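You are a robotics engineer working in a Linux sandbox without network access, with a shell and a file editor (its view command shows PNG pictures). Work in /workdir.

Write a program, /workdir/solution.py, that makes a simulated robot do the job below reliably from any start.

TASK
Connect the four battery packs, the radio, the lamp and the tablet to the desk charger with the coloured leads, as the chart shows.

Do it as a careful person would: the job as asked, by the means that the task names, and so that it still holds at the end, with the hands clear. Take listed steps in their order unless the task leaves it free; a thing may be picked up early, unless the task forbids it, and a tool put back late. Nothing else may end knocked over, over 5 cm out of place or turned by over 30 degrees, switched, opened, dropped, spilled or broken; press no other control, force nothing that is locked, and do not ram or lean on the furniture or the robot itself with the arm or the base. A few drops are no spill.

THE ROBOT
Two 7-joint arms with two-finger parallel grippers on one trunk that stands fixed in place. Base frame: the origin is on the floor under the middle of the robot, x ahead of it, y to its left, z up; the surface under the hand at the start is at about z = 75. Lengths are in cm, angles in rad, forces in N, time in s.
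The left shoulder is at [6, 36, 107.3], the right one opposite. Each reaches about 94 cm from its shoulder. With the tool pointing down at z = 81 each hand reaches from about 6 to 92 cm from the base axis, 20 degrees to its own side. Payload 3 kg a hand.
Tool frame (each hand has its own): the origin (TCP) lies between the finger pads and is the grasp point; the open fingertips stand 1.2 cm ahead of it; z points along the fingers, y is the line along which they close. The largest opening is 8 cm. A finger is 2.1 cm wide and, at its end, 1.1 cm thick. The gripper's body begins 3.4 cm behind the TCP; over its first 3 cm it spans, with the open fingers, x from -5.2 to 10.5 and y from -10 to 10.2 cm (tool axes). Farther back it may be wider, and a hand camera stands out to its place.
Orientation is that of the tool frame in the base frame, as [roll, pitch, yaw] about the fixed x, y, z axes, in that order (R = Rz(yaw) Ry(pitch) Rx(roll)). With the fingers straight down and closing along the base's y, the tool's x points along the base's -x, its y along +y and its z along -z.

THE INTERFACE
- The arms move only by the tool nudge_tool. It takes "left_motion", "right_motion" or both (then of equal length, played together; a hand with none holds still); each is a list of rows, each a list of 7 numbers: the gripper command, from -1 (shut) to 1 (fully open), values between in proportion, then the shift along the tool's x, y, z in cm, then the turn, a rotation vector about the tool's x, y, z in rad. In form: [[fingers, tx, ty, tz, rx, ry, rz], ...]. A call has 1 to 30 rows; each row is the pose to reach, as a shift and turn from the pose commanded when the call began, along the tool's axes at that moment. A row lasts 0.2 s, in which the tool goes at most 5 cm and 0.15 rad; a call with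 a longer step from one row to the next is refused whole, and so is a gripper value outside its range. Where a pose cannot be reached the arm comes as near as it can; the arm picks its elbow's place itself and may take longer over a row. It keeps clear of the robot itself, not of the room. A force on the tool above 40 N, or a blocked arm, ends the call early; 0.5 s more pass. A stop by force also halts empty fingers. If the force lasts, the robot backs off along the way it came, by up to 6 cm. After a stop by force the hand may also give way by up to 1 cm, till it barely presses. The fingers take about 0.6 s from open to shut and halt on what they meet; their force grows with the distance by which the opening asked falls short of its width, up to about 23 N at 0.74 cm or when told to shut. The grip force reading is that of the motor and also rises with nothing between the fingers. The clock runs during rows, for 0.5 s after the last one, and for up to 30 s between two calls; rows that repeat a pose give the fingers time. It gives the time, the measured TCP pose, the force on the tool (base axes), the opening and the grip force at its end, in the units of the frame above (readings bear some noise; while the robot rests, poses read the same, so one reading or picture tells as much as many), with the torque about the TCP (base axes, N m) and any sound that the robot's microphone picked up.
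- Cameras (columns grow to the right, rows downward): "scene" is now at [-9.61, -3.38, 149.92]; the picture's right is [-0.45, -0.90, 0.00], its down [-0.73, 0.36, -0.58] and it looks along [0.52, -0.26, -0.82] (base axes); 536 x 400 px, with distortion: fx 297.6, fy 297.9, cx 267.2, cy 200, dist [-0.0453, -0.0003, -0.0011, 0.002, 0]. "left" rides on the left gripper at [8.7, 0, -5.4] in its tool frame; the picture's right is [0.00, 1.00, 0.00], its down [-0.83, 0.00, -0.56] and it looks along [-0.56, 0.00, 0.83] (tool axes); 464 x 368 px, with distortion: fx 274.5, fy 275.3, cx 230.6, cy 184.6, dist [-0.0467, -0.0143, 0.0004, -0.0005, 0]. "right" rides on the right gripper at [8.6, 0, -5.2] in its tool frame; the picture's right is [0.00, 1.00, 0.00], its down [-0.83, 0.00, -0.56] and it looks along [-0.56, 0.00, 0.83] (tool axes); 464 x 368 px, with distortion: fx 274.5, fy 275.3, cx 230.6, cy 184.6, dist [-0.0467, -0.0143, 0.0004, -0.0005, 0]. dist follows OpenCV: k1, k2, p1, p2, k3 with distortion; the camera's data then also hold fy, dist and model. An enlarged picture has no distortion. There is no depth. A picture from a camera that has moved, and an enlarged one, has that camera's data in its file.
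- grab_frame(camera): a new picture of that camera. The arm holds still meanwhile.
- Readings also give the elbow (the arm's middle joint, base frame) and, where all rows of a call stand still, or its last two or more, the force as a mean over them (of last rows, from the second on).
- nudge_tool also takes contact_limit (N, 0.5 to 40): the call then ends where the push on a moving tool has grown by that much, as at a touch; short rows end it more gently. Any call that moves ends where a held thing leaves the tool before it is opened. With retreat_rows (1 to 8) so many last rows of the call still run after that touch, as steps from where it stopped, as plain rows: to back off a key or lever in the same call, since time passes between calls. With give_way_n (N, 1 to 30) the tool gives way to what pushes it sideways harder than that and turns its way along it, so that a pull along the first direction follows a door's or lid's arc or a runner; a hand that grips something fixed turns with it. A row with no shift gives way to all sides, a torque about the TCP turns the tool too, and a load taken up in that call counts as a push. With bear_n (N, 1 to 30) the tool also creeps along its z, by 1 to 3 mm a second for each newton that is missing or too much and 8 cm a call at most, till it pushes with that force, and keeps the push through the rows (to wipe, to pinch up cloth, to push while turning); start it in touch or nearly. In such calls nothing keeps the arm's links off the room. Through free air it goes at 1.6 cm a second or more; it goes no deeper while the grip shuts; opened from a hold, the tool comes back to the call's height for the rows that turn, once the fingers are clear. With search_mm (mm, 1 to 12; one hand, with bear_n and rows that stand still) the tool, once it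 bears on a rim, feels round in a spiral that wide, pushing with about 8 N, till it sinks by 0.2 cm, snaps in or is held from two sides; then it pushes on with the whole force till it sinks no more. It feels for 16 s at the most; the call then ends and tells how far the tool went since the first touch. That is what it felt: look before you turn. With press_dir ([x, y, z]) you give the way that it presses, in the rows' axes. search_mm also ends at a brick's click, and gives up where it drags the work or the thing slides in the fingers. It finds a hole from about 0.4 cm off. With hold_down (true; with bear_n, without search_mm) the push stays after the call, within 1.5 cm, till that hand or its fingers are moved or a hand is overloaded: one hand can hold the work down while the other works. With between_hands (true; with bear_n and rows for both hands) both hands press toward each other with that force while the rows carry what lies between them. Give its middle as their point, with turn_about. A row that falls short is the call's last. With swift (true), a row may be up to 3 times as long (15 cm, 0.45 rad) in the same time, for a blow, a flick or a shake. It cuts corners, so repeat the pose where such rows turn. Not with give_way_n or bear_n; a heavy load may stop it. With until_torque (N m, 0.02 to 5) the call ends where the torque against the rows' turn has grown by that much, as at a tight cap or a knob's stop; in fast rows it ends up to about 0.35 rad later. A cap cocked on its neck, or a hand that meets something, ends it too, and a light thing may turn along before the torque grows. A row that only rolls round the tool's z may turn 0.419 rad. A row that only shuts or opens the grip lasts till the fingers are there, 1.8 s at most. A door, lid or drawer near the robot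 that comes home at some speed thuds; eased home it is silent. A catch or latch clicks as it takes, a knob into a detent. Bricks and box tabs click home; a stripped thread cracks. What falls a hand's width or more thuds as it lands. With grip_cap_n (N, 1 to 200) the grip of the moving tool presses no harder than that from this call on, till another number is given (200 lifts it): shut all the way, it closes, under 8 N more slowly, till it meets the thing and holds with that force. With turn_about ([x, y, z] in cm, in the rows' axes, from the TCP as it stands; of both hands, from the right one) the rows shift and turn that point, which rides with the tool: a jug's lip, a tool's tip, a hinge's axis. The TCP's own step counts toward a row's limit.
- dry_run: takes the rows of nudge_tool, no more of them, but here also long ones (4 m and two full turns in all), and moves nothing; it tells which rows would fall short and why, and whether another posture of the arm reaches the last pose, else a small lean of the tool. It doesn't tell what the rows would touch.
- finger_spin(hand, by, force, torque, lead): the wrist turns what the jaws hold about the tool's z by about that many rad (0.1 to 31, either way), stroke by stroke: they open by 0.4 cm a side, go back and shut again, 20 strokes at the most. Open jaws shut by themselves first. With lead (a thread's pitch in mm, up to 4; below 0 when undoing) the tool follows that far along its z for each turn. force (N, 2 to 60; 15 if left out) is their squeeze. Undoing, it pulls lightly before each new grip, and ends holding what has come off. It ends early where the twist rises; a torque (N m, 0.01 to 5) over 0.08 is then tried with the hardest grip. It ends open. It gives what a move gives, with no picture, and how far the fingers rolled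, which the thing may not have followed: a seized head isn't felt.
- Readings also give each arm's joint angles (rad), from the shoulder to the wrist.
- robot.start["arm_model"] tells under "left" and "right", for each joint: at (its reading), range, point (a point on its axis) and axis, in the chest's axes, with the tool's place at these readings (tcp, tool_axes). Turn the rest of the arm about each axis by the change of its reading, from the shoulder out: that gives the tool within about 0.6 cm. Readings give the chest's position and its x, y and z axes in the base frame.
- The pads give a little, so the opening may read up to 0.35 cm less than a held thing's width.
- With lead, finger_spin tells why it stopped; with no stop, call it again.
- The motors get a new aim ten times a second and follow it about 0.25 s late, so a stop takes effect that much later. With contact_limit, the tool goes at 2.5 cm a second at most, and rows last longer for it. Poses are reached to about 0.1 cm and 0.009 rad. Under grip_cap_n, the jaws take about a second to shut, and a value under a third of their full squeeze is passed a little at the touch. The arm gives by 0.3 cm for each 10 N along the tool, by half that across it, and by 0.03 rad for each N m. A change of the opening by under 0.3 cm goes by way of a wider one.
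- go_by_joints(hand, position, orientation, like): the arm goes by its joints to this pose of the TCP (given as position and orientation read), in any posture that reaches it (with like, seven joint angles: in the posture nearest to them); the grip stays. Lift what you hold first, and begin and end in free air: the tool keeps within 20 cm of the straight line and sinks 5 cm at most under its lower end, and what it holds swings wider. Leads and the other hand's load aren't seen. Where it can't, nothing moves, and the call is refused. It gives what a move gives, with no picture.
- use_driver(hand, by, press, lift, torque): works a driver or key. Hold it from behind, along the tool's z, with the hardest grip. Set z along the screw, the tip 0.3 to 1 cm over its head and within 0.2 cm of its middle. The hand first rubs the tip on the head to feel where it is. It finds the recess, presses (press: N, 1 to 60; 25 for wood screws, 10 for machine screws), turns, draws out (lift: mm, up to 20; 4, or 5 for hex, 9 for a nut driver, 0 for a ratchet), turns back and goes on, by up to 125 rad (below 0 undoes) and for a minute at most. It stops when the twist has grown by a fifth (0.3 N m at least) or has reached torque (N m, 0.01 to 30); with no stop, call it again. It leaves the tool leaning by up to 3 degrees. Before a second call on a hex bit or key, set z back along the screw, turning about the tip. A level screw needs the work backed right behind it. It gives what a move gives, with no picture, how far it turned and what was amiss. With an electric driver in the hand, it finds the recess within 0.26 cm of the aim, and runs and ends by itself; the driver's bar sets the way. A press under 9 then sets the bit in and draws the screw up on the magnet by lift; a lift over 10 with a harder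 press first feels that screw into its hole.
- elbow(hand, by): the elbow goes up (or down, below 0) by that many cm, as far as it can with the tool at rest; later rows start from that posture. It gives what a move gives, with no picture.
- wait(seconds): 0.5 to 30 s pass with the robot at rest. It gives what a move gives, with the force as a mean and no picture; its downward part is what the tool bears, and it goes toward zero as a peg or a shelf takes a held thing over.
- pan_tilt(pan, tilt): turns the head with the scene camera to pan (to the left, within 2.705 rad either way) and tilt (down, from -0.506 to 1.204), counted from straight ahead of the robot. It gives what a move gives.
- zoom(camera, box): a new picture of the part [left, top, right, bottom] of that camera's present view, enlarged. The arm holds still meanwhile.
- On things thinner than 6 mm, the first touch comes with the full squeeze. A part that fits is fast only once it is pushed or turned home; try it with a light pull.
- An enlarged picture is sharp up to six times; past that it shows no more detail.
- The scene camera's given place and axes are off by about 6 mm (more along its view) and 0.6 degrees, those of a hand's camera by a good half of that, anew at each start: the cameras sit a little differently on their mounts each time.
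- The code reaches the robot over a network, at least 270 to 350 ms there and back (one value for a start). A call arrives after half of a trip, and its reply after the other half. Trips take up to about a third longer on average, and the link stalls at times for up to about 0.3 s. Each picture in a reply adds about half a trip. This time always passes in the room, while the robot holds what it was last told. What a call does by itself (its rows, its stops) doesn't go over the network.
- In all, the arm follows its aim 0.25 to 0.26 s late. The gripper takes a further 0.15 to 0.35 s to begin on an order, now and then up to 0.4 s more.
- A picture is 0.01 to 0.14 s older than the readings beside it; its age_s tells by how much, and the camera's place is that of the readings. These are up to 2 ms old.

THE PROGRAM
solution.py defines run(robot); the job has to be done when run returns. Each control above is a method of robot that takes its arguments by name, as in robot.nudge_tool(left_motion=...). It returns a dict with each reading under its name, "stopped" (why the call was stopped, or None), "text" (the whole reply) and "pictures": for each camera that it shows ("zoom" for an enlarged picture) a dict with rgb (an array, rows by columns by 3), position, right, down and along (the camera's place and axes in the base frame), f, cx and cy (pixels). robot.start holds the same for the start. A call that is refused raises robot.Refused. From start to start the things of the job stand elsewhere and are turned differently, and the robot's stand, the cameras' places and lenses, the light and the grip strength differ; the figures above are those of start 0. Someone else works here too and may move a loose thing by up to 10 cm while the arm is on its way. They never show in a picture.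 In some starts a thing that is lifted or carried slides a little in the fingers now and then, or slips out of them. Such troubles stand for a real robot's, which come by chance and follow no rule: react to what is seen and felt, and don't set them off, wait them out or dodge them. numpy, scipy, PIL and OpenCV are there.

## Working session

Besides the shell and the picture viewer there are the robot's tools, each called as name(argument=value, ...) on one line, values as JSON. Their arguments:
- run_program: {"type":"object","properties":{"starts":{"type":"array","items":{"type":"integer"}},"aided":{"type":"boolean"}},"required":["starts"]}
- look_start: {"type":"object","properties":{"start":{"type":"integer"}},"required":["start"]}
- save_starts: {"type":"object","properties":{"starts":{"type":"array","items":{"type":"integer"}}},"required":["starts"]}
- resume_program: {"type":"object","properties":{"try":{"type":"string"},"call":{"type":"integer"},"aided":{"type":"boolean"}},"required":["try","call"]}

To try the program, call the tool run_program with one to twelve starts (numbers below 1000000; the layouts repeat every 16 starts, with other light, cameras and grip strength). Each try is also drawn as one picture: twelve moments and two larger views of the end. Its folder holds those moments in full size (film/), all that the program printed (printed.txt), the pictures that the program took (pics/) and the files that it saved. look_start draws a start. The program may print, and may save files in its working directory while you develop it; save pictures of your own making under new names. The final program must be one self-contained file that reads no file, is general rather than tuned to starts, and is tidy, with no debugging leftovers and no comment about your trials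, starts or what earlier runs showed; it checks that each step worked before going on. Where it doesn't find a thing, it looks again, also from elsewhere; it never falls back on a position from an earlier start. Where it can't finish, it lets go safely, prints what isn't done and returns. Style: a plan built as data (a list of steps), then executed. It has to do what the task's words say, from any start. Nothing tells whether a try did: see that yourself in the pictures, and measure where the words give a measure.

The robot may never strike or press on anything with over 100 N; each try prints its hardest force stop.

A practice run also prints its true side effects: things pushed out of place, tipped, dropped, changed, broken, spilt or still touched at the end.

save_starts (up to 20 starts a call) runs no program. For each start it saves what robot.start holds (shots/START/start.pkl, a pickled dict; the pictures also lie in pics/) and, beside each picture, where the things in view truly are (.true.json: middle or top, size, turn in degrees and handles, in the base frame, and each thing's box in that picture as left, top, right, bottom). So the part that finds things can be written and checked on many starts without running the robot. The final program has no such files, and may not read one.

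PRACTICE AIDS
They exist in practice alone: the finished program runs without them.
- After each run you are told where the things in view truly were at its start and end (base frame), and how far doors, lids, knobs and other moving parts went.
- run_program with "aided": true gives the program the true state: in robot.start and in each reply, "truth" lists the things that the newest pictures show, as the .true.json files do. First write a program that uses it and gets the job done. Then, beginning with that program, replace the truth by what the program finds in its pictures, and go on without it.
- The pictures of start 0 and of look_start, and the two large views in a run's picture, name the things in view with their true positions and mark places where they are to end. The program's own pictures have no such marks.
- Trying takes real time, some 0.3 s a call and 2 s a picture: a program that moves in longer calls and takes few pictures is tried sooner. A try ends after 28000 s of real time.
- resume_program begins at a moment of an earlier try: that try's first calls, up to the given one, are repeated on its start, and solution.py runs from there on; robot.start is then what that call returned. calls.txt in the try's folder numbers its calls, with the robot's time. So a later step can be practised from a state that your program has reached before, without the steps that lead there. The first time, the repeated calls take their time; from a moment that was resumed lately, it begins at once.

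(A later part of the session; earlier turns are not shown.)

```bash
cd /workdir && cat src/50_job.py
```

```text
# ---------------------------------------------------------------- the work

# where the sockets are looked at from: place along the row from the packs' middle, yaw, pitch, roll
STATIONS = ((0, 0, -0.1, 0), (-2, 0.5, 0.4, -0.25), (1, -0.2, 0.35, 0), (-10, -0.6, 0.1, 0.2), (-20, 0, 0.45, 0),
            (-23, 0.7, 0.1, -0.2), (-30, -0.7, 0.1, 0.25), (-42, -0.3, 0.35, 0.1), (-38, 0.3, 0.3, 0.2),
            (-50, -0.1, 0.4, 0.15), (-52, -0.6, 0.1, 0), (-54, -0.3, 0.2, 0.25))
MORE_STATIONS = ((-54, -0.2, 0.45, 0.25), (-46, 0, 0.2, 0.1), (-36, -0.2, 0.45, 0), (-26, 0.2, 0.3, 0),
                 (-16, -0.2, 0.3, 0), (-4, 0, 0.45, 0), (1, 0.2, 0.3, -0.1))
OVERVIEWS = ((42, -15, 112), (50, 0, 114), (36, 0, 110), (55, -15, 116))
HOVER, CARRY_HEIGHT, TOW_PULL, TRIES = 4.5, 8.0, 14.0, 6
UPRIGHT = attitude(0, -0.1)


class Blocked(Trouble):
    """No grasp reaches the plug where it lies."""


class Lost(Trouble):
    """The plug isn't in any picture."""


def within_reach(position, rotation):
    """The pose, drawn toward the shoulder if the arm would be stretched."""
    toward = (SHOULDER - position) * (1, 1, 0)
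    return position + toward / np.linalg.norm(toward) * 1.2 * max(0, 2.5 - spare_reach(position, rotation)), rotation


class Worker:
    """Does the steps of the plan with the right hand."""

    def __init__(self, robot):
        self.robot, self.hand = robot, Hand(robot, "right")
        self.desk = self.tint = self.held = None
        self.colour_of, self.partner, self.lying = {}, {}, {}

    # ---- getting to know the desk

    def make_room(self):
        """Takes the left hand out of the way."""
        left = Hand(self.robot, "left")
        left.move((np.array([38, left.position[1], 110]), attitude()), [30, 48, 108], step=4)

    def survey(self):
        """Finds the sockets and reads the chart."""
        for place in OVERVIEWS:
            self.hand.move((place, attitude()))
            packs = find_packs(self.hand.picture())
            if packs is not None and self.find_sockets(packs):
                return self.read_chart()
        raise Trouble("the sockets weren't found")

    def find_sockets(self, packs):
        hand, views = self.hand, []
        face, middle, height = packs + SOCKET_HEIGHT * UP
        hand.arm.wall = middle - WALL_BESIDE_PACKS
        hand.reach(hand.aim, (np.array([face - 14, middle - 4, height + 20]), attitude(0, 0.2)))
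        for stations in (STATIONS, MORE_STATIONS):
            for along, *angles in stations:
                target = np.array([face, middle + along, height])
                pose = within_reach(*pose_to_see(target - 1.4 * UP, 19, attitude(*angles)))
                with contextlib.suppress(Awkward):
                    hand.reach(hand.aim, pose, then=[(pose[0] + 4 * LEFT, UPRIGHT)])
                    views.append(hand.picture(target, 22))
            for band, scatter in ((2.0, 1.5), (1.0, 0.4), (1.0, 0.25)):
                sightings = [s for view in views
                             for s in spot_sockets(view, face, (middle - 66, middle + 10), (height - band, height + band))]
                groups = group_sightings(sightings, scatter) if sightings else []
                if len(groups) < 6:
                    break
                hand.mount, places = calibrate(groups, hand.mount)
                face, _, height = np.median(places, 0)
                for view in views:
                    view.set_mount(hand.mount)
            else:
                sockets = name_sockets(groups, places)
                if sockets:
                    self.desk = Desk(sockets)
                    hand.arm.wall = self.desk.wall
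                    log("DESK", hand.mount, self.desk.face, self.desk.top, places.T); keep("desk", (hand.mount, sockets))  #DBG
                    return True
        hand.shift(15 * UP)
        return False

    def read_chart(self):
        for back, aside, pitch in ((30, 0, 0.5), (28, 6, 0.45), (32, -6, 0.55), (34, -12, 0.5), (34, 12, 0.5), (24, 0, 0.35)):
            middle = self.desk.sockets["port A"] + (18, aside - 1, 15)
            self.travel(middle + (-back, 0, 22), attitude(0, pitch), opening=8)
            chart = read_chart(self.hand.picture(middle, 54), middle)
            log("CHART", chart)  #DBG
            if chart:
                for colour, (port, device) in chart.items():
                    self.colour_of.update({port: colour, device: colour})
                    self.partner.update({port: device, device: port})
                    self.desk.expect_loop(colour, (port, device))
                return
        raise Trouble("the chart couldn't be read")

    # ---- moving and looking

    def upright(self, position):
        """A pose near this place, in the open and with the wrist well bent, from which the arm can go anywhere."""
        x, y, z = position
        return self.desk.off_the_wall(np.array([min(x, self.desk.face - 13), y, max(z, self.desk.top + CARRY_HEIGHT)]), UPRIGHT)

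    def travel(self, position, rotation, step=3.0, then=(), **options):
        """Up, across and down again, clear of the devices and the wall; true if the hand got there."""
        hand, desk = self.hand, self.desk
        legs = [((position, rotation), [*then, self.upright(position)])]
        if angle_between(hand.aim[1], UPRIGHT) > 0.3:
            legs.insert(0, (self.upright(hand.aim[0]), ()))
        for goal, later in legs:
            for z in desk.top + CARRY_HEIGHT + np.arange(0, 19, 3):
                ends = [(np.array([*at[:2], max(at[2], z)]), turned) for at, turned in (hand.aim, goal)]
                across = [desk.off_the_wall(*pose) for pose in ends[:1] + poses_along(ends[0], ends[1:], step - 0.5)]
                if desk.room(*map(np.array, zip(*across)), np.full(len(across), hand.width)).min() > 0.8:
                    break
            if not hand.reach(*across, goal, step=step, then=later, **options):
                return False
        return True

    def look(self, target=None, span=None, ignored=None):
        """A picture with its colours sorted, but not within the `ignored` hulls: the devices and their plugs."""
        view, desk = self.hand.picture(target, span), self.desk
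        view.hidden += desk.shapes() + [plug.corners(0.2) for plug in desk.plugged.values()] if ignored is None else ignored
        table = desk.table[::5, ::5]
        if self.tint is None:
            shade, seen = view.sample(table)
            self.tint = np.median(shade[seen], 0)
            log("TINT", self.tint); keep("tint", self.tint)  #DBG
        return view.sort_colours(self.tint, table)

    def look_down(self, place, height, span=None):
        """A picture of the table around a place, from nearly straight above."""
        desk, rotation = self.desk, attitude(0, -0.25)
        eye = np.array([min(place[0] - 0.2 * height, desk.face - 12), place[1], desk.top + height])
        self.travel(*desk.off_the_wall(*within_reach(eye - rotation @ CAMERA_IN_TOOL, rotation)), opening=8)
        view = self.look(place if span else None, span)
        desk.note_leads(view)
        return view

    def sockets_for(self, colour):
        return [socket for socket, its in self.colour_of.items() if its == colour]

    def loose(self, colour):
        """The sockets that still wait for a plug of this colour."""
        return [socket for socket in self.sockets_for(colour) if socket not in self.desk.plugged]

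    def open_leads(self):
        return [colour for colour in COLOURS if self.loose(colour)]

    def note_plugs(self, colour, spotted):
        """Keeps where the loose plugs of a lead lie; gives the sockets whose plugs were among the spotted."""
        sockets = self.loose(colour)
        plugs = best_plugs(spotted, [PLUG_FOR[socket] for socket in sockets])

        def strayed(order):
            return sum(np.linalg.norm(plug.middle - self.lying[socket].middle)
                       for socket, plug in zip(sockets, order) if plug and socket in self.lying)

        if PLUG_FOR[sockets[0]] == "round":
            plugs = min(itertools.permutations(plugs), key=strayed)
        found = {socket: plug for socket, plug in zip(sockets, plugs) if plug}
        self.lying.update(found)
        log("  found", found)  #DBG
        return list(found)

    def scan(self, colours, closer=False):
        """Looks over the whole table for the loose plugs of these leads."""
        desk = self.desk
        height, rows, count = (24, (-8, -20), 4) if closer else (30, (-13,), 3)
        places = grid(desk.face + np.array(rows), np.linspace(desk.wall + 14, desk.edge - 14, count), desk.top).reshape(-1, 3)
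        if abs(places[-1, 1] - self.hand.position[1]) < abs(places[0, 1] - self.hand.position[1]):
            places = places[::-1]
        spotted = {colour: [] for colour in colours}
        for place in places:
            view = self.look_down(place, height)
            for colour in colours:
                kinds = [PLUG_FOR[socket] for socket in self.loose(colour)]
                spotted[colour] += spot_plugs(view, colour, kinds, desk.table[:, desk.around(place, 21)[1]])
        return [socket for colour in colours for socket in self.note_plugs(colour, spotted[colour])]

    def find_plugs(self):
        """Finds all loose plugs, with a closer look if one is missing."""
        colours = self.open_leads()
        if len(self.scan(colours)) < sum(len(self.loose(colour)) for colour in colours):
            self.scan(colours, closer=True)

    def locate(self, socket):
        """The plug for this socket in a fresh picture from above, and that picture."""
        colour, desk = self.colour_of[socket], self.desk
        kinds = [PLUG_FOR[its] for its in self.loose(colour)]
        for closer in (None, False, True):
            if closer is not None and socket not in self.scan([colour], closer):
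                continue
            for _ in range(2 if socket in self.lying else 0):
                place = self.lying[socket].middle
                view = self.look_down(place, 24, 26)
                if socket not in self.note_plugs(colour, spot_plugs(view, colour, kinds, desk.table[desk.around(place, 14)])):
                    break
                if np.linalg.norm(self.lying[socket].middle - place) < 5:
                    return self.lying[socket], view
        raise Lost("its plug wasn't found")

    # ---- handling a plug

    def pick(self, socket, misses):
        """Takes the plug for this socket from the table."""
        hand, desk = self.hand, self.desk
        plug, above = self.locate(socket)
        grasp = plan_grasp(desk, plug, socket, misses)
        if grasp is None:
            raise Blocked("the plug lies out of the hand's reach")
        self.hover(grasp)
        views = [above, self.look(plug.middle, 9)]
        lying, leaning = (fit_plug(plug, views, spread) for spread in (LYING, LEANING))
        closer = leaning if leaning.match > lying.match + 0.04 else lying
        log("    second look", lying, leaning)  #DBG
        if closer.match < 0.4:
            raise Trouble("the plug isn't where it was seen")
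        if closer.match > 0.7:
            plug, grasp = closer, plan_grasp(desk, closer, socket, misses) or grasp
        on_edge = plug.kind == "round" and abs(leaning.roll) > 0.3
        self.close_on(grasp, plug.width, 0.37 if on_edge else 0.1)
        held = plug.seen_from(hand.position, hand.rotation)
        along = held.axes[:, 0] * (1, 0, 1) / np.hypot(*held.axes[::2, 0])
        self.held = held.at(held.point(-1.4) * (1, 0, 1) + 1.4 * along, np.c_[along, LEFT, np.cross(along, LEFT)])
        self.held.spin = np.pi / 4 * (hand.width > plug.width + 0.1)
        back = max(0, plug.point(plug.tip)[0] - (desk.face - 4))
        hand.move(hand.aim[0] + 1.3 * UP, hand.aim[0] + (-back, 0, 1.8), step=0.5, rest=0, contact_limit=6)

    def hover(self, grasp, then=()):
        if not self.travel(grasp.position + HOVER * UP, grasp.rotation, opening=grasp.opening, then=[grasp.position, *then]):
            raise Trouble("the hand didn't get over the plug")

    def close_on(self, grasp, width, excess=0.1):
        """Comes down around a plug or cable of that width and shuts the fingers; it lines itself up with them."""
        hand = self.hand
        hand.move((grasp.position + HOVER * UP, grasp.rotation), grasp.position + 1.5 * UP, opening=grasp.opening, step=1.2, rest=2)
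        if hand.move(grasp.position, step=0.2, rest=2, contact_limit=2.5) and abs(hand.position[2] - grasp.position[2]) > 0.05:
            hand.settle(contact_limit=2.5)
        log("    touch off", hand.position - grasp.position)  #DBG
        if hand.position[2] > grasp.position[2] + 0.45:
            raise Trouble("something is under the fingers")
        slant = abs(hand.rotation[2, 1])
        while hand.opening > width + 2.2 or slant > 0.05 and hand.opening > width + 0.31:
            narrower = max(width + 0.3, hand.opening - 1.6)
            hand.shift(-UP * (hand.opening - narrower) / 2 * slant, opening=narrower, rest=1, contact_limit=6)
        hand.grip(0)
        if not -0.27 < hand.width - width < excess:
            hand.grip(max(hand.width, width) + 1)
            raise Trouble("the fingers don't hold it alone")

    def drag_out(self, socket):
        """Draws a plug that the fingers can't get at into the open by its cable."""
        hand, desk, plug = self.hand, self.desk, self.lying[socket]
        self.look_down(plug.point(-7), 30)
        drag = plan_drag(desk, plug, self.anchor(socket))
        if drag is None:
            raise Trouble("its cable is out of the hand's reach")
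        grasp, poses, self.lying[socket] = drag
        self.hover(grasp, then=poses[-1:])
        self.close_on(grasp._replace(position=grasp.position - 0.07 * UP), 2 * CABLE_RADIUS)
        hand.follow(poses, contact_limit=5)
        hand.shift(-0.8 * UP, step=0.3, contact_limit=2.5)
        self.let_go(1.2)

    def anchor(self, socket):
        """Where the other end of this socket's lead is plugged in, or None."""
        partner = self.desk.plugged.get(self.partner[socket])
        return partner.middle if partner else None

    def carry(self, position, rotation):
        """Brings the held plug there, gently enough to notice a cable that catches."""
        arrived = self.travel(position, rotation, step=2.0, contact_limit=5)
        self.check_hold()
        if not arrived:
            raise Trouble("the lead or the hand caught on something")

    def check_hold(self):
        if self.hand.width < self.held.width - 0.4:
            raise Trouble("the plug slipped out")
        if self.hand.width > self.held.width + self.held.spin / 2 + 0.1:
            raise Trouble("something is caught beside the plug")

    def tow(self, other):
        """Draws the lead's other plug into the open by the held one."""
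        desk, start = self.desk, other.middle
        side = 1 if start[1] < (desk.wall + desk.edge) / 2 else -1
        back = min(start[0] - max(desk.face - 31, SHOULDER[0] + 28), CABLE_LENGTH)
        across = np.sqrt((CABLE_LENGTH + 3 + TOW_PULL) ** 2 - back ** 2)
        goal = np.array([start[0] - back, np.clip(start[1] + side * across, desk.wall + 13, desk.edge), desk.top + CARRY_HEIGHT])
        self.carry(goal, attitude(0, 0.1))
        toward = (goal - start) * (1, 1, 0)
        distance = np.linalg.norm(toward)
        return other.at(other.front + toward / distance * max(0, distance - CABLE_LENGTH - 3), other.axes)

    def examine(self, socket, least_patch):
        """Sees how the plug sits in the fingers, with the table behind it."""
        hand, desk = self.hand, self.desk
        place = np.array([desk.face - 13, desk.sockets[socket][1], desk.top + CARRY_HEIGHT])
        self.carry(*desk.off_the_wall(place, UPRIGHT))
        self.held.spin *= hand.width > self.held.width + 0.1
        expected = self.held.carried_by(hand.position, hand.rotation)
        seen = fit_plug(expected, [self.look(expected.middle, 6, [])], HELD)
        log("    held", expected, "->", seen, "by", expected.axes.T @ (seen.front - expected.front))  #DBG
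        if seen.match < 0.6:
            raise Trouble("the plug isn't seen between the fingers")
        self.held = seen.seen_from(hand.position, hand.rotation)
        log("    patch", round(patch(self.held), 2), "lean", desk.way_in(self.held, socket))  #DBG
        if patch(self.held) < least_patch or desk.way_in(self.held, socket) is None:
            raise Trouble("the plug needs a better grip")

    def held_pitch(self):
        """The hand's pitch at which the held plug is level."""
        return np.arctan2(self.held.axes[2, 0], -self.held.axes[0, 0])

    def push_in(self, socket):
        """Pushes the held plug into the socket; true if it snapped in, else it is drawn back."""
        hand, desk, held = self.hand, self.desk, self.held
        axes = level(*LEANS[desk.way_in(held, socket)])
        ready = held.hand_pose(desk.sockets[socket] - held.tip * axes[:, 0] - (0.9, 0, 0.05), axes)
        hand.reach(hand.aim, desk.off_the_wall(ready[0] + (-3, 0, 1), ready[1]), step=1.5, rest=0,
                   then=[ready, ready[0] + 2 * FORWARD, self.upright(ready[0])])
        if not hand.move(ready, step=0.6, rest=2, contact_limit=5):
            hand.shift(-3 * FORWARD, step=0.4)
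            return False
        hand.settle()
        self.check_hold()
        hand.shift((held.tip + 1.8) * FORWARD, step=0.15, contact_limit=16)
        log("    pushed", hand.sounds, held.carried_by(hand.position, hand.rotation).front - desk.sockets[socket])  #DBG
        if "snap" not in hand.sounds:
            self.check_hold()
            hand.move(hand.aim[0], rest=1, bear_n=18, search_mm=3, press_dir=[float(v) for v in FORWARD @ hand.rotation])
            log("    searched", hand.sounds, held.carried_by(hand.position, hand.rotation).front - desk.sockets[socket])  #DBG
        if "snap" in hand.sounds:
            return True
        hand.shift(-3 * FORWARD, step=0.4)
        return False

    def let_go(self, opening):
        """Opens the fingers and draws them off what they held."""
        hand = self.hand
        hand.grip(opening)
        self.held = None
        hand.move(hand.aim[0] - 2.2 * hand.aim[1][:, 2], step=0.5, rest=0)

    def put_down(self, socket):
        """Lays the held plug on a free part of the table."""
        hand, desk, held = self.hand, self.desk, self.held
        if hand.width > held.width - 0.4:
            spot = desk.free_spot(held.colour, hand.position, self.anchor(socket)) - 0.7 * FORWARD
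            pitch = np.clip(self.held_pitch(), 0, 0.45)
            with contextlib.suppress(Awkward):
                self.travel(spot + (tip_depth(pitch) + 2.5) * UP, attitude(0, pitch), step=2.0, contact_limit=5, then=[spot])
            hand.move([*hand.aim[0][:2], desk.top + tip_depth(pitch) + 0.2], step=0.3, contact_limit=2.5)
        self.lying[socket] = held.carried_by(hand.position, hand.rotation)
        self.let_go(held.width + 0.8)

    def seat(self, socket):
        """Puts the held plug into the socket and lets go of it."""
        desk, colour = self.desk, self.held.colour
        for least_patch in (WEAK_PATCH, FIRM_PATCH):
            self.examine(socket, least_patch)
            if self.push_in(socket):
                desk.plugged[socket] = self.held.at(desk.sockets[socket], np.eye(3))
                if not self.loose(colour):
                    desk.leads[colour] = desk.loops[colour].copy()
                log("DONE", socket)  #DBG
                return self.let_go(self.held.width + 0.3)
        raise Trouble("the plug didn't snap in")

    def with_plug(self, socket, action):
        """Takes the plug for this socket and acts with it; after a trouble it tries again in another way."""
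        misses = 0
        for _ in range(TRIES):
            log("STEP", action.__name__, socket, self.colour_of[socket], "misses", misses)  #DBG
            try:
                self.pick(socket, misses)
                return action(socket)
            except Lost:
                raise
            except Trouble as trouble:
                log("TROUBLE", trouble)  #DBG
                last = trouble
            misses = 0 if self.held else misses + 1
            if self.held:
                self.put_down(socket)
            elif isinstance(last, Blocked) or misses % 2 == 0:
                try:
                    self.drag_out(socket)
                except Trouble as trouble:
                    log("TROUBLE in drag", trouble)  #DBG
                    last = trouble
        raise last

    def deliver(self, socket):
        """Seats the held plug, after towing the lead's other end out if the hand couldn't get at that."""
        desk, partner = self.desk, self.partner[socket]
        other = None if partner in desk.plugged else self.lying.get(partner)
        if other and not plan_grasp(desk, left_lying(other, desk.sockets[socket]), partner):
            if other.middle[1] < desk.wall + 20 or not plan_drag(desk, other, desk.sockets[socket]):
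                with contextlib.suppress(Awkward):
                    self.lying[partner] = self.tow(other)
        self.seat(socket)

    # ---- the steps

    def plug_in(self, socket):
        """Brings the right plug to this socket and pushes it home."""
        self.with_plug(socket, self.deliver)

    def set_aside(self, socket):
        """Lays the plug for this socket in the open, away from the sockets that it lay under."""
        self.with_plug(socket, self.put_down)

    def inspect(self):
        """Looks at every plug in its socket; one that isn't seen there from any side counts as loose again."""
        desk = self.desk
        for group in (DEVICES[:4], PORTS[:4], PORTS[4:], DEVICES[4:6], DEVICES[6:]):
            doubtful = [socket for socket in group if socket in desk.plugged]
            for offset, pitch in (((1.5, 0, 13), -0.25), ((3, 0, 16), 0.1), ((0, 3, 21), 0.0)):
                if doubtful:
                    middle = np.mean([desk.plugged[socket].middle for socket in doubtful], 0)
                    self.travel(*desk.off_the_wall(*within_reach(middle + offset, attitude(0, pitch))), opening=8)
                    view = self.look(middle, 18, desk.shapes())
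                    doubtful = [socket for socket in doubtful if not self.is_home(socket, view)]
            for socket in doubtful:
                del desk.plugged[socket]
                self.lying.pop(socket, None)

    def is_home(self, socket, view):
        seen = fit_plug(self.desk.plugged[socket], [view], SEATED)
        log("CHECK", socket, seen, seen.front - self.desk.sockets[socket])  #DBG
        return seen.match > 0.33 and seen.front[0] > self.desk.sockets[socket][0] - 0.4

    def withdraw(self):
        """Takes the hand away from the work, empty."""
        if self.held:
            self.put_down(next(s for s in self.loose(self.held.colour) if PLUG_FOR[s] == self.held.kind))
        if self.desk:
            self.travel(self.desk.sockets["port A"] + (-20, 0, 26), attitude(), opening=8)
```

```bash
cd /workdir && cat src/60_plan.py; cat t17.py; cat dev.py
```

```text
# ---------------------------------------------------------------- the plan

Step = namedtuple("Step", "action socket", defaults=(None,))
ROUNDS = 3


def order_ends(worker, colour):
    """The lead's two sockets in the order that disturbs its other end least; round plugs may swap sockets."""
    desk, lying = worker.desk, worker.lying
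    sockets = worker.loose(colour)
    if sum(socket in lying for socket in sockets) < 2:
        return sorted(sockets, key=lambda socket: socket not in lying)
    plugs = [lying[socket] for socket in sockets]
    options = []
    for pairing in (plugs, plugs[::-1]) if plugs[0].kind == "round" else (plugs,):
        for (first, plug), (second, other) in itertools.permutations(zip(sockets, pairing)):
            goal = desk.sockets[first]
            before, between, after = plug.middle[1] - other.middle[1], goal[1] - other.middle[1], goal[1] - desk.sockets[second][1]
            cost = 2 * (before * between < 0) + 0.7 * (between * after < 0) + max(0, abs(between) - 15) / 6
            cost += 3 * (before * between < 0 and between * after < 0)
            cost += (abs(between) < 3) * (6 if other.middle[0] > desk.face - 8 else 1.5)
            grasps = plan_grasp(desk, plug, first), plan_grasp(desk, left_lying(other, goal), second)
            cost += (grasps[0].cost if grasps[0] else 50) + (grasps[1].cost if grasps[1] else 5)
            options.append((cost, {first: plug, second: other}))
    log("ENDS", colour, [(round(float(c), 1), [(s, round(float(p.middle[1]), 1)) for s, p in o.items()]) for c, o in options])  #DBG
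    best = min(options, key=lambda option: option[0])[1]
    lying.update(best)
    return list(best)


def under_sockets(worker, earlier, later):
    """The sockets of the later lead whose plugs lie where the earlier lead's plugs will stick out."""
    desk = worker.desk
    return [socket for socket in worker.loose(later) if socket in worker.lying
            and worker.lying[socket].middle[0] > desk.face - 7
            and any(abs(desk.sockets[its][1] - worker.lying[socket].middle[1]) < 2.6 for its in worker.loose(earlier))]


def hindrance(worker, earlier, later):
    """How much harder the work gets if one lead is connected before the other."""
    desk = worker.desk
    loop = desk.loop(worker.sockets_for(earlier))[:, :2]
    cost = 5.0 * len(under_sockets(worker, earlier, later))
    cost += min(6, np.sum(desk.cuts(earlier) & (desk.leads[later] > 0.6)) / 6)
    for plug in filter(None, map(worker.lying.get, worker.loose(later))):
        cost += 2.5 * np.clip(3.5 - np.linalg.norm(loop - plug.middle[:2], axis=1).min(), 0, 2) / 2
        cost += 0.5 * (hull_distance(plug.middle[None, :2], loop)[0] < 0)
    for plug in filter(None, map(worker.lying.get, worker.loose(earlier))):
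        zone = plug.front + grid(np.linspace(-3, 0.5, 15), np.linspace(-1.8, 1.8, 19), 0) @ plug.axes.T
        cost += 25 * desk.look_up(desk.leads[later], zone).mean()
    return cost


def plan_leads(worker):
    """A step for each open socket: lead by lead, so that the finished ones are least in the way."""
    ends = {colour: order_ends(worker, colour) for colour in worker.open_leads()}
    costs = {pair: hindrance(worker, *pair) for pair in itertools.permutations(ends, 2)}
    order = min(itertools.permutations(ends), key=lambda order: sum(map(costs.get, itertools.combinations(order, 2))))
    log("ORDER", order, {p: round(float(costs[p]), 1) for p in itertools.combinations(order, 2) if costs[p] > 0.3})  #DBG
    plan = []
    for number, colour in enumerate(order):
        in_the_way = [Step(Worker.set_aside, socket) for later in order[number + 1:] for socket in under_sockets(worker, colour, later)]
        plan += [step for step in in_the_way if step not in plan] + [Step(Worker.plug_in, socket) for socket in ends[colour]]
    log("PLAN", [(s.action.__name__[:3], s.socket) for s in plan])  #DBG
    return plan + [Step(Worker.inspect)]


def execute(worker, plan):
    for step in plan:
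        try:
            step.action(worker, *filter(None, [step.socket]))
        except Trouble as trouble:
            print(f"{step.socket or step.action.__name__}: {trouble}")
            log("GAVE UP", step, trouble)  #DBG


def run(robot):
    worker = Worker(robot)
    try:
        worker.make_room()
        worker.survey()
        for _ in range(ROUNDS):
            if worker.open_leads():
                worker.find_plugs()
                execute(worker, plan_leads(worker))
    except (Trouble, robot.Refused) as trouble:
        print("Stopped:", trouble)
        log(traceback.format_exc())  #DBG
    worker.withdraw()
    missing = [socket for socket in PLUG_FOR if not worker.desk or socket not in worker.desk.plugged]
    print("Not connected: " + ", ".join(missing) if missing else "All leads are connected.")
    log("END", missing)  #DBG
from dev import *
import dev
out=[]
dev.log=lambda *a: out.append(' '.join(map(str,a)))
for s in eval(sys.argv[1]):
    w=state(s); C={c:w.desk.cuts(c) for c in COLOURS}
    r={(a,b):(C[b]&(w.desk.leads[a]>0.6)).sum() for a,b in itertools.permutations(COLOURS,2)}
    out.clear(); plan_leads(w)
    print(s,' '.join(f'{a}>{b}:{v}' for (a,b),v in r.items() if v>9),'|',[o for o in out if o.startswith('ORDER')][0][6:].split('{')[0].replace("'",''))
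import glob,pickle,re,sys,json,time
for f in sorted(glob.glob('/workdir/src/*.py')): exec(compile(open(f).read(),f,'exec'))
np.set_printoptions(precision=3,suppress=True,linewidth=200)
def L(s,n,run='009'): return list(pickle.load(open(f'runs/{run}_start{s}/{n}.pkl','rb'))['pictures'].values())[0]
def rough(s): return [float(x) for x in re.search(r'ROUGH (\S+) (\S+)',open(f'runs/009_start{s}/printed.txt').read()).groups()]
S9=(0,2,5,7,8,10,13,14)
def draw(v,plugs,k=2,gain=1.5):
    im=cv2.resize(np.clip(v.rgb*gain,0,255).astype(np.uint8)[...,::-1],None,fx=k,fy=k,interpolation=cv2.INTER_CUBIC)
    for p in plugs:
        h=cv2.convexHull(((v.project(p.corners())+.5)*k-.5).round().astype(np.int32)); cv2.polylines(im,[h],True,(255,255,255),1)
        u=(v.project(p.point(1.5))*k).astype(int); cv2.putText(im,f'{p.kind[0]}{p.match:.2f}',(int(u[0])-20,int(u[1])+8),0,.45,(0,255,255),1)
    return im
def picfile(d,n): return [f for f in sorted(glob.glob(f'runs/{d}/pics/*.png'),key=lambda f:int(f.split('/')[-1].split('_')[0])) if '/000_' not in f][n]
def V(d,n):
    p,m,h=pickle.load(open(f'runs/{d}/pics.pkl','rb'))[n]
    return View(dict(p,rgb=cv2.imread(picfile(d,n))[...,::-1]),m,h)
def state(s):
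    d=f'runs/0{19 if s<8 else 20}_start{s}'
    w=Worker.__new__(Worker); w.desk=Desk(pickle.load(open(d+'/desk.pkl','rb'))[1]); st,leads=pickle.load(open(d+'/state.pkl','rb'))
    w.desk.leads={c:np.pad(l,((0,0),(0,max(0,w.desk.table.shape[1]-l.shape[1]))))[:,:w.desk.table.shape[1]] for c,l in leads.items()}; w.lying={}; w.colour_of={}; w.partner={}; w.misses=0; w.held=None
    for k,(c,kind,f,a,m) in st.items(): w.lying[k]=Plug(c,kind,f,a); w.lying[k].match=m
    for colour,(port,device) in {'red': ('port 4', 'pack 3'), 'orange': ('port A', 'lamp'), 'yellow': ('port 3', 'pack 4'), 'green': ('port C', 'tablet'), 'blue': ('port 2', 'pack 1'), 'purple': ('port B', 'radio'), 'black': ('port 1', 'pack 2')}.items():
        w.colour_of.update({port: colour, device: colour}); w.partner.update({port: device, device: port}); w.desk.expect_loop(colour,(port,device))
    return w
BGR={'red':(0,0,220),'orange':(0,130,255),'yellow':(0,210,230),'green':(0,160,0),'blue':(220,80,0),'purple':(200,0,150),'black':(0,0,0)}
def mapimg(w,k=0.5):
    d=w.desk; im=np.full((*d.table.shape[:2],3),235.,np.float32)
    for c in COLOURS[::-1]: a=d.leads[c][...,None]; im=im*(1-a)+a*np.array(BGR[c])
    im=np.pad(im,((0,12),(0,0),(0,0)),constant_values=180).astype(np.uint8)
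    for s,p in d.sockets.items(): cv2.circle(im,(int((p[1]-d.table[0,0,1])*10),im.shape[0]-7),6,BGR[w.colour_of[s]],-1)
    return cv2.resize(im[::-1,::-1],None,fx=k,fy=k,interpolation=cv2.INTER_AREA)
```

```bash
cd /workdir && cat src/10_view.py src/15_colours.py src/20_sockets.py src/25_survey.py
```

```text
# ---------------------------------------------------------------- pictures

class View:
    """A picture with its camera; `mount` corrects its given place and axes, `hidden` are hulls to ignore."""

    def __init__(self, picture, mount, hidden):
        self.picture, self.hidden = picture, hidden
        self.rgb = np.asarray(picture["rgb"], np.float32)
        self.focal = np.array([picture["f"], picture.get("fy", picture["f"])], float)
        self.centre = np.array([picture["cx"], picture["cy"]], float)
        dist = picture.get("dist")
        self.dist = np.zeros(5) if dist is None else np.asarray(dist, float)
        self.set_mount(mount)

    def set_mount(self, mount):
        self.mount = mount  #DBG
        axes = np.array([self.picture[k] for k in ("right", "down", "along")], float).T
        self.position = np.asarray(self.picture["position"], float) + axes @ mount[:3]
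        self.axes = axes @ Rotation.from_rotvec(mount[3:6]).as_matrix()

    def project(self, points):
        q = (np.asarray(points, float) - self.position) @ self.axes
        depth = np.maximum(q[..., 2], 0.5)
        x, y = q[..., 0] / depth, q[..., 1] / depth
        k1, k2, p1, p2, k3 = self.dist
        r2 = np.minimum(x * x + y * y, 1.6)
        gain = 1 + r2 * (k1 + r2 * (k2 + r2 * k3))
        xd = x * gain + 2 * p1 * x * y + p2 * (r2 + 2 * x * x)
        yd = y * gain + 2 * p2 * x * y + p1 * (r2 + 2 * y * y)
        return np.stack([xd, yd], -1) * self.focal + self.centre

    def rays(self, pixels):
        matrix = np.array([[self.focal[0], 0, self.centre[0]], [0, self.focal[1], self.centre[1]], [0, 0, 1]])
        xy = cv2.undistortPoints(np.asarray(pixels, float).reshape(-1, 1, 2), matrix, self.dist)[:, 0]
        return np.c_[xy, np.ones(len(xy))] @ self.axes.T

    def on_plane(self, pixels, axis, value):
        """Where the pixels' rays meet the plane `coordinate[axis] == value`."""
        rays = self.rays(pixels)
        return self.position + rays * ((value - self.position[axis]) / rays[:, axis])[:, None]

    def sample(self, points, image=None):
        """The picture (or an image of its size) at a grid of points, and which of them are in it."""
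        image = self.rgb if image is None else image
        uv = self.project(points).astype(np.float32)
        height, width = image.shape[:2]
        inside = (uv[..., 0] >= 0) & (uv[..., 0] <= width - 1) & (uv[..., 1] >= 0) & (uv[..., 1] <= height - 1)
        return cv2.remap(image, uv[..., 0], uv[..., 1], cv2.INTER_LINEAR, borderMode=cv2.BORDER_REPLICATE), inside

    def mask_of(self, hulls):
        mask = np.zeros(self.rgb.shape[:2], np.float32)
        for corners in hulls:
            if ((corners - self.position) @ self.axes[:, 2]).min() > 1:
                cv2.fillConvexPoly(mask, cv2.convexHull(self.project(corners).round().astype(np.int32)), 1.0)
        return mask

    def sort_colours(self, tint, table):
        """Works out the colour masks; `tint` is the table's colour in this camera, `table` are points on it."""
        self.blocked = self.mask_of(self.hidden)
        shade, seen = self.sample(table)
        shade = shade[seen & (self.sample(table, self.blocked)[0] == 0)] / tint
        brightness = np.percentile(shade.min(-1), 70) if len(shade) > 20 else 0.7
        white = tint * np.clip(brightness, 0.3, 2.0)
        self.masks = colour_masks(cv2.GaussianBlur(self.rgb, (0, 0), 0.6), white)
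        for mask in self.masks.values():
            mask *= 1 - self.blocked
        self.coloured = sum(self.masks[colour] for colour in HUES)
        return self

    def others(self, colour):
        """Where leads of another colour are; black ones are left out, as shadows look like them."""
        return np.minimum(self.coloured - (0 if colour == "black" else self.masks[colour]), 1)

    def covered(self, colour):
        """Where something of this colour may be hidden."""
        return np.maximum(self.others(colour), self.blocked)


def peaks(score, floor, size):
    rows, cols = np.nonzero((score == ndimage.maximum_filter(score, size)) & (score > floor))
    return sorted(zip(rows, cols), key=lambda at: -score[at])
# ---------------------------------------------------------------- colours

# hue, how far it may be off (degrees), full saturation
HUES = {"red": (0, 11, 0.7), "orange": (22, 11, 0.7), "yellow": (45, 12, 0.7),
        "green": (127, 40, 0.48), "blue": (217, 18, 0.65), "purple": (254, 18, 0.45)}
COLOURS = (*HUES, "black")


def colour_masks(rgb, white):
    """For each lead colour, how much of each pixel (0 to 1) has it; `white` is the light background's colour."""
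    red, green, blue = np.moveaxis(rgb / np.asarray(white, np.float32), -1, 0)
    warm, fresh = red - (green + blue) / 2, (green - blue) * 0.866
    value = np.maximum(np.maximum(red, green), blue)
    hue, chroma = np.degrees(np.arctan2(fresh, warm)), np.hypot(warm, fresh)
    saturation = chroma / (value + 0.05)
    masks = {}
    for colour, (middle, reach, full) in HUES.items():
        off = np.abs((hue - middle + 180) % 360 - 180)
        masks[colour] = (np.clip((saturation / full - 0.2) / 0.6, 0, 1) * np.clip((reach - off) / 4 + 0.5, 0, 1)
                         * np.clip((chroma - 0.05) / 0.05, 0, 1))
    masks["black"] = np.clip((0.52 - value) / 0.24, 0, 1) * np.clip((0.13 - chroma) / 0.05, 0, 1)
    return masks
# ---------------------------------------------------------------- sockets

SOCKET_OPENINGS = {"round": (0.62, 0.62), "flat": (1.32, 0.54), "small": (0.93, 0.37)}
FACE_STEP = 0.025


def socket_filters(kind):
    """Averaging kernels for the four sides of a socket's light rim and three parts of its dark inside."""
    width, height = SOCKET_OPENINGS[kind]
    y, z = np.meshgrid(np.arange(-36, 37) * FACE_STEP, np.arange(-20, 21) * FACE_STEP, indexing="ij")
    if kind == "round":
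        outside, sideways = np.hypot(y, z) - width / 2, np.abs(y) > np.abs(z)
    else:
        beyond_y, beyond_z = np.abs(y) - width / 2, np.abs(z) - height / 2
        outside, sideways = np.maximum(beyond_y, beyond_z), beyond_y > beyond_z
    rim, inside = (outside > 0.01) & (outside < 0.09), outside < -0.06
    third = (width - 0.12) / 6
    rims = [rim & sideways & (y > 0), rim & sideways & (y < 0), rim & ~sideways & (z > 0), rim & ~sideways & (z < 0)]
    insides = [inside & (y > third), inside & (y < -third), inside & (np.abs(y) <= third)]
    edge = np.exp(-((outside - 0.05) / 0.04) ** 2) - np.exp(-((outside + 0.05) / 0.04) ** 2)
    return [[(m / m.sum()).astype(np.float32) for m in part] for part in (rims, insides)] + [edge - edge.mean()]


def spot_sockets(view, face_x, y_range, z_range):
    """The sockets that one picture shows on the upright plane through the devices' faces."""
    ys, zs = np.arange(*y_range, FACE_STEP), np.arange(*z_range, FACE_STEP)
    ys = ys[view.sample(grid(face_x, ys, zs[[0, -1]]))[1].any(1) & (np.abs(ys - view.position[1]) < 28)]
    if len(ys) < 100:
        return []
    face, seen = view.sample(grid(face_x, ys, zs))
    seen = ndimage.minimum_filter(seen, (73, 41), mode="constant")
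    light = np.log(face.mean(-1) + 6)
    found = []
    for kind in SOCKET_OPENINGS:
        rims, insides, edge = socket_filters(kind)
        score = (np.min([cv2.filter2D(light, -1, k) for k in rims], 0)
                 - np.max([cv2.filter2D(light, -1, k) for k in insides], 0)) * seen
        sharp = cv2.filter2D(light, -1, edge.astype(np.float32))
        for i, j in peaks(score, 0.18, 25):
            near = sharp[i - 4:i + 5, j - 4:j + 5]
            di, dj = ndimage.center_of_mass(np.maximum(near - 0.8 * near.max(), 0) + 1e-9)
            point = np.array([face_x, ys[i] + (di - 4) * FACE_STEP, zs[j] + (dj - 4) * FACE_STEP])
            around = np.concatenate([face[i - 36:i - 30, j - 8:j + 9], face[i + 31:i + 37, j - 8:j + 9]])
            found.append({"kind": kind, "score": score[i, j], "point": point, "view": view,
                          "pixel": view.project(point), "face": np.median(around, (0, 1))})
    found.sort(key=lambda s: -s["score"])
    return [s for n, s in enumerate(found) if all(np.linalg.norm(s["point"] - t["point"]) > 0.9 for t in found[:n])]
def group_sightings(sightings, scatter):
    """Sightings of one socket each, at most `scatter` apart, from left to right; all sockets lie at one height."""
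    heights, scores = np.array([[s["point"][2], s["score"]] for s in sightings]).T
    row = max(heights, key=lambda z: scores[np.abs(heights - z) < 0.35].sum())
    groups = []
    for sighting in sorted(sightings, key=lambda s: -s["score"]):
        if abs(sighting["point"][2] - row) < 0.7:
            group = next((g for g in groups if abs(g[0]["point"][1] - sighting["point"][1]) < 1.3), None)
            if group is None:
                groups.append([sighting])
            elif group[0]["kind"] == sighting["kind"] and np.linalg.norm(group[0]["point"] - sighting["point"]) < scatter:
                group.append(sighting)
    return sorted((g for g in groups if len(g) > 1 and g[0]["score"] > 0.28), key=lambda g: -g[0]["point"][1])


def calibrate(groups, mount):
    """The camera's mount and the sockets' places that explain all sightings best."""
    by_view = {}
    for number, group in enumerate(groups):
        for sighting in group:
            by_view.setdefault(sighting["view"], []).append((number, sighting["pixel"]))

    def misfit(unknowns):
        places = unknowns[6:].reshape(-1, 3)
        parts = [unknowns[:3] / 0.8, unknowns[3:6] / 0.012, (places[:, 0] - places[:, 0].mean()) / 0.1]
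        for view, seen in by_view.items():
            view.set_mount(unknowns[:6])
            points, pixels = places[[n for n, _ in seen]], np.array([p for _, p in seen])
            distance = np.linalg.norm(points - view.position, axis=1)[:, None]
            parts.append(((view.project(points) - pixels) / view.focal * distance).ravel() / 0.02)
        return np.concatenate(parts)

    unknowns = np.r_[mount, np.ravel([np.mean([s["point"] for s in g], 0) for g in groups])]
    scale = np.r_[[0.1] * 3, [0.005] * 3, [0.1] * 3 * len(groups)]
    for loss in ("soft_l1", "cauchy"):
        fit = least_squares(misfit, unknowns, loss=loss, x_scale=scale)
        unknowns = fit.x
    log("calibrate", (unknowns[:6] * [1, 1, 1, 1000, 1000, 1000]), "sd", np.sqrt(np.diag(np.linalg.inv(fit.jac.T @ fit.jac)))[[0, 1, 2, 6, 7, 8]], "res", np.percentile(np.abs(misfit(unknowns)[6 + len(groups):]), [50, 90, 100]) * 0.02)  #DBG
    misfit(unknowns)
    return unknowns[:6], unknowns[6:].reshape(-1, 3)


def name_sockets(groups, places):
    """Names by kind, order and the colour of the face around them; None unless all stand out clearly."""
    counts = {"pack": 4, "port": 4, "usb": 3, "radio": 1, "lamp": 1, "tablet": 1}
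    found = {owner: [] for owner in counts}
    faces = [np.median([s["face"] for s in group], 0) for group in groups]
    for group, place, face in zip(groups, places, faces):
        if group[0]["kind"] == "round":
            owner = "pack" if face[2] > 1.5 * face[0] else "port"
        elif group[0]["kind"] == "flat":
            owner = "usb"
        elif face[0] > 1.6 * face[2]:
            owner = "radio"
        else:
            owner = "lamp" if face.mean() < 0.5 * np.max(np.mean(faces, 1)) else "tablet"
        found[owner].append((sum(s["score"] for s in group), place))
    log("sockets", {k: len(v) for k, v in found.items()}, [len(g) for g in groups], [round(float(g[0]["score"]), 2) for g in groups])  #DBG
    chosen = []
    for owner, count in counts.items():
        ranked = sorted(found[owner], key=lambda socket: -socket[0])
        if len(ranked) < count or len(ranked) > count and ranked[count][0] > 0.6 * ranked[count - 1][0]:
            return None
        row = sorted((place for _, place in ranked[:count]), key=lambda place: -place[1])
        if count > 1 and np.ptp(np.diff(row, axis=0)[:, 1]) > 0.3:
            return None
        chosen += row
    return dict(zip(DEVICES[:4] + PORTS + DEVICES[4:], chosen))


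def find_packs(view):
    """The middle of the blue battery packs' front edge, roughly; None if they aren't in the picture."""
    red, green, blue = np.moveaxis(view.rgb, -1, 0)
    mask = ((blue > 1.5 * red) & (blue > 1.3 * green) & (blue > 35)).astype(np.uint8)
    mask = cv2.morphologyEx(mask, cv2.MORPH_OPEN, np.ones((3, 3)))
    mask = cv2.morphologyEx(mask, cv2.MORPH_CLOSE, np.ones((9, 9)))
    count, labels, stats, _ = cv2.connectedComponentsWithStats(mask)
    for label in 1 + np.argsort(-stats[1:, cv2.CC_STAT_AREA])[:3]:
        rows, cols = np.nonzero(labels == label)
        points = view.on_plane(np.c_[cols, rows], 2, TABLE + 0.5)
        front = np.percentile(points[:, 0], 3)
        right, left = np.percentile(points[points[:, 0] < front + 2.5, 1], [3, 97])
        if 10 < left - right < 16 and rows.min() > 3:
            return np.array([front - 0.3, (left + right) / 2, TABLE])
    return None


# ---------------------------------------------------------------- chart

def chart_row(masks, colours_at):
    """The seven colours of a row from left to right; black takes the place that the others leave."""
    order = sorted(colours_at, key=lambda colour: colours_at[colour][0])
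    spots = np.array([colours_at[colour] for colour in order])
    gaps = np.diff(spots[:, 0])
    pitch = np.median(gaps)
    if np.ptp(spots[:, 1]) > 0.8 * pitch or gaps.min() < 0.7 * pitch or gaps.max() > 2.4 * pitch:
        return None
    free = np.nonzero(gaps > 1.5 * pitch)[0] + 1
    if len(free) == 0:
        darkness = ndimage.uniform_filter(masks["black"], int(pitch))
        first, last = ndimage.map_coordinates(darkness, (spots[[0, -1]] + [(-pitch, 0), (pitch, 0)]).T, order=0)
        free = [0] * int(first > 3 * last + 0.01) + [len(order)] * int(last > 3 * first + 0.01)
    return order[:free[0]] + ["black"] + order[free[0]:] if len(free) == 1 else None


def read_chart(view, middle):
    """{colour: (port, device)} from the chart, whose upper row is the ports and lower row the devices."""
    step = 0.1
    sheet, seen = view.sample(grid(middle[0], middle[1] + np.arange(28, -28, -step), middle[2] + np.arange(16, -12, -step)))
    light = sheet[seen].mean(-1)
    masks = colour_masks(sheet * seen[..., None] + 255.0 * ~seen[..., None],
                         np.median(sheet[seen][light >= np.percentile(light, 70)], 0))
    upper, lower = {}, {}
    for colour in HUES:
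        mask = masks[colour] > 0.35
        labels, count = ndimage.label(ndimage.binary_dilation(mask, iterations=12))
        if count == 0:
            return None
        across, down = np.nonzero(mask & (labels == 1 + np.argmax(ndimage.sum(mask, labels, range(1, count + 1)))))
        top, bottom = np.percentile(down, [0.5, 99.5])
        if (bottom - top) * step < 9:
            return None
        for row, chosen in ((upper, down < top + 2.3 / step), (lower, down > bottom - 3.2 / step)):
            row[colour] = np.array([np.percentile(at[chosen], [4, 96]).mean() for at in (across, down)])
    upper, lower = chart_row(masks, upper), chart_row(masks, lower)
    if upper is None or lower is None or set(upper[:4]) != set(lower[:4]):
        return None
    return {colour: (PORTS[upper.index(colour)], DEVICES[lower.index(colour)]) for colour in COLOURS}
```

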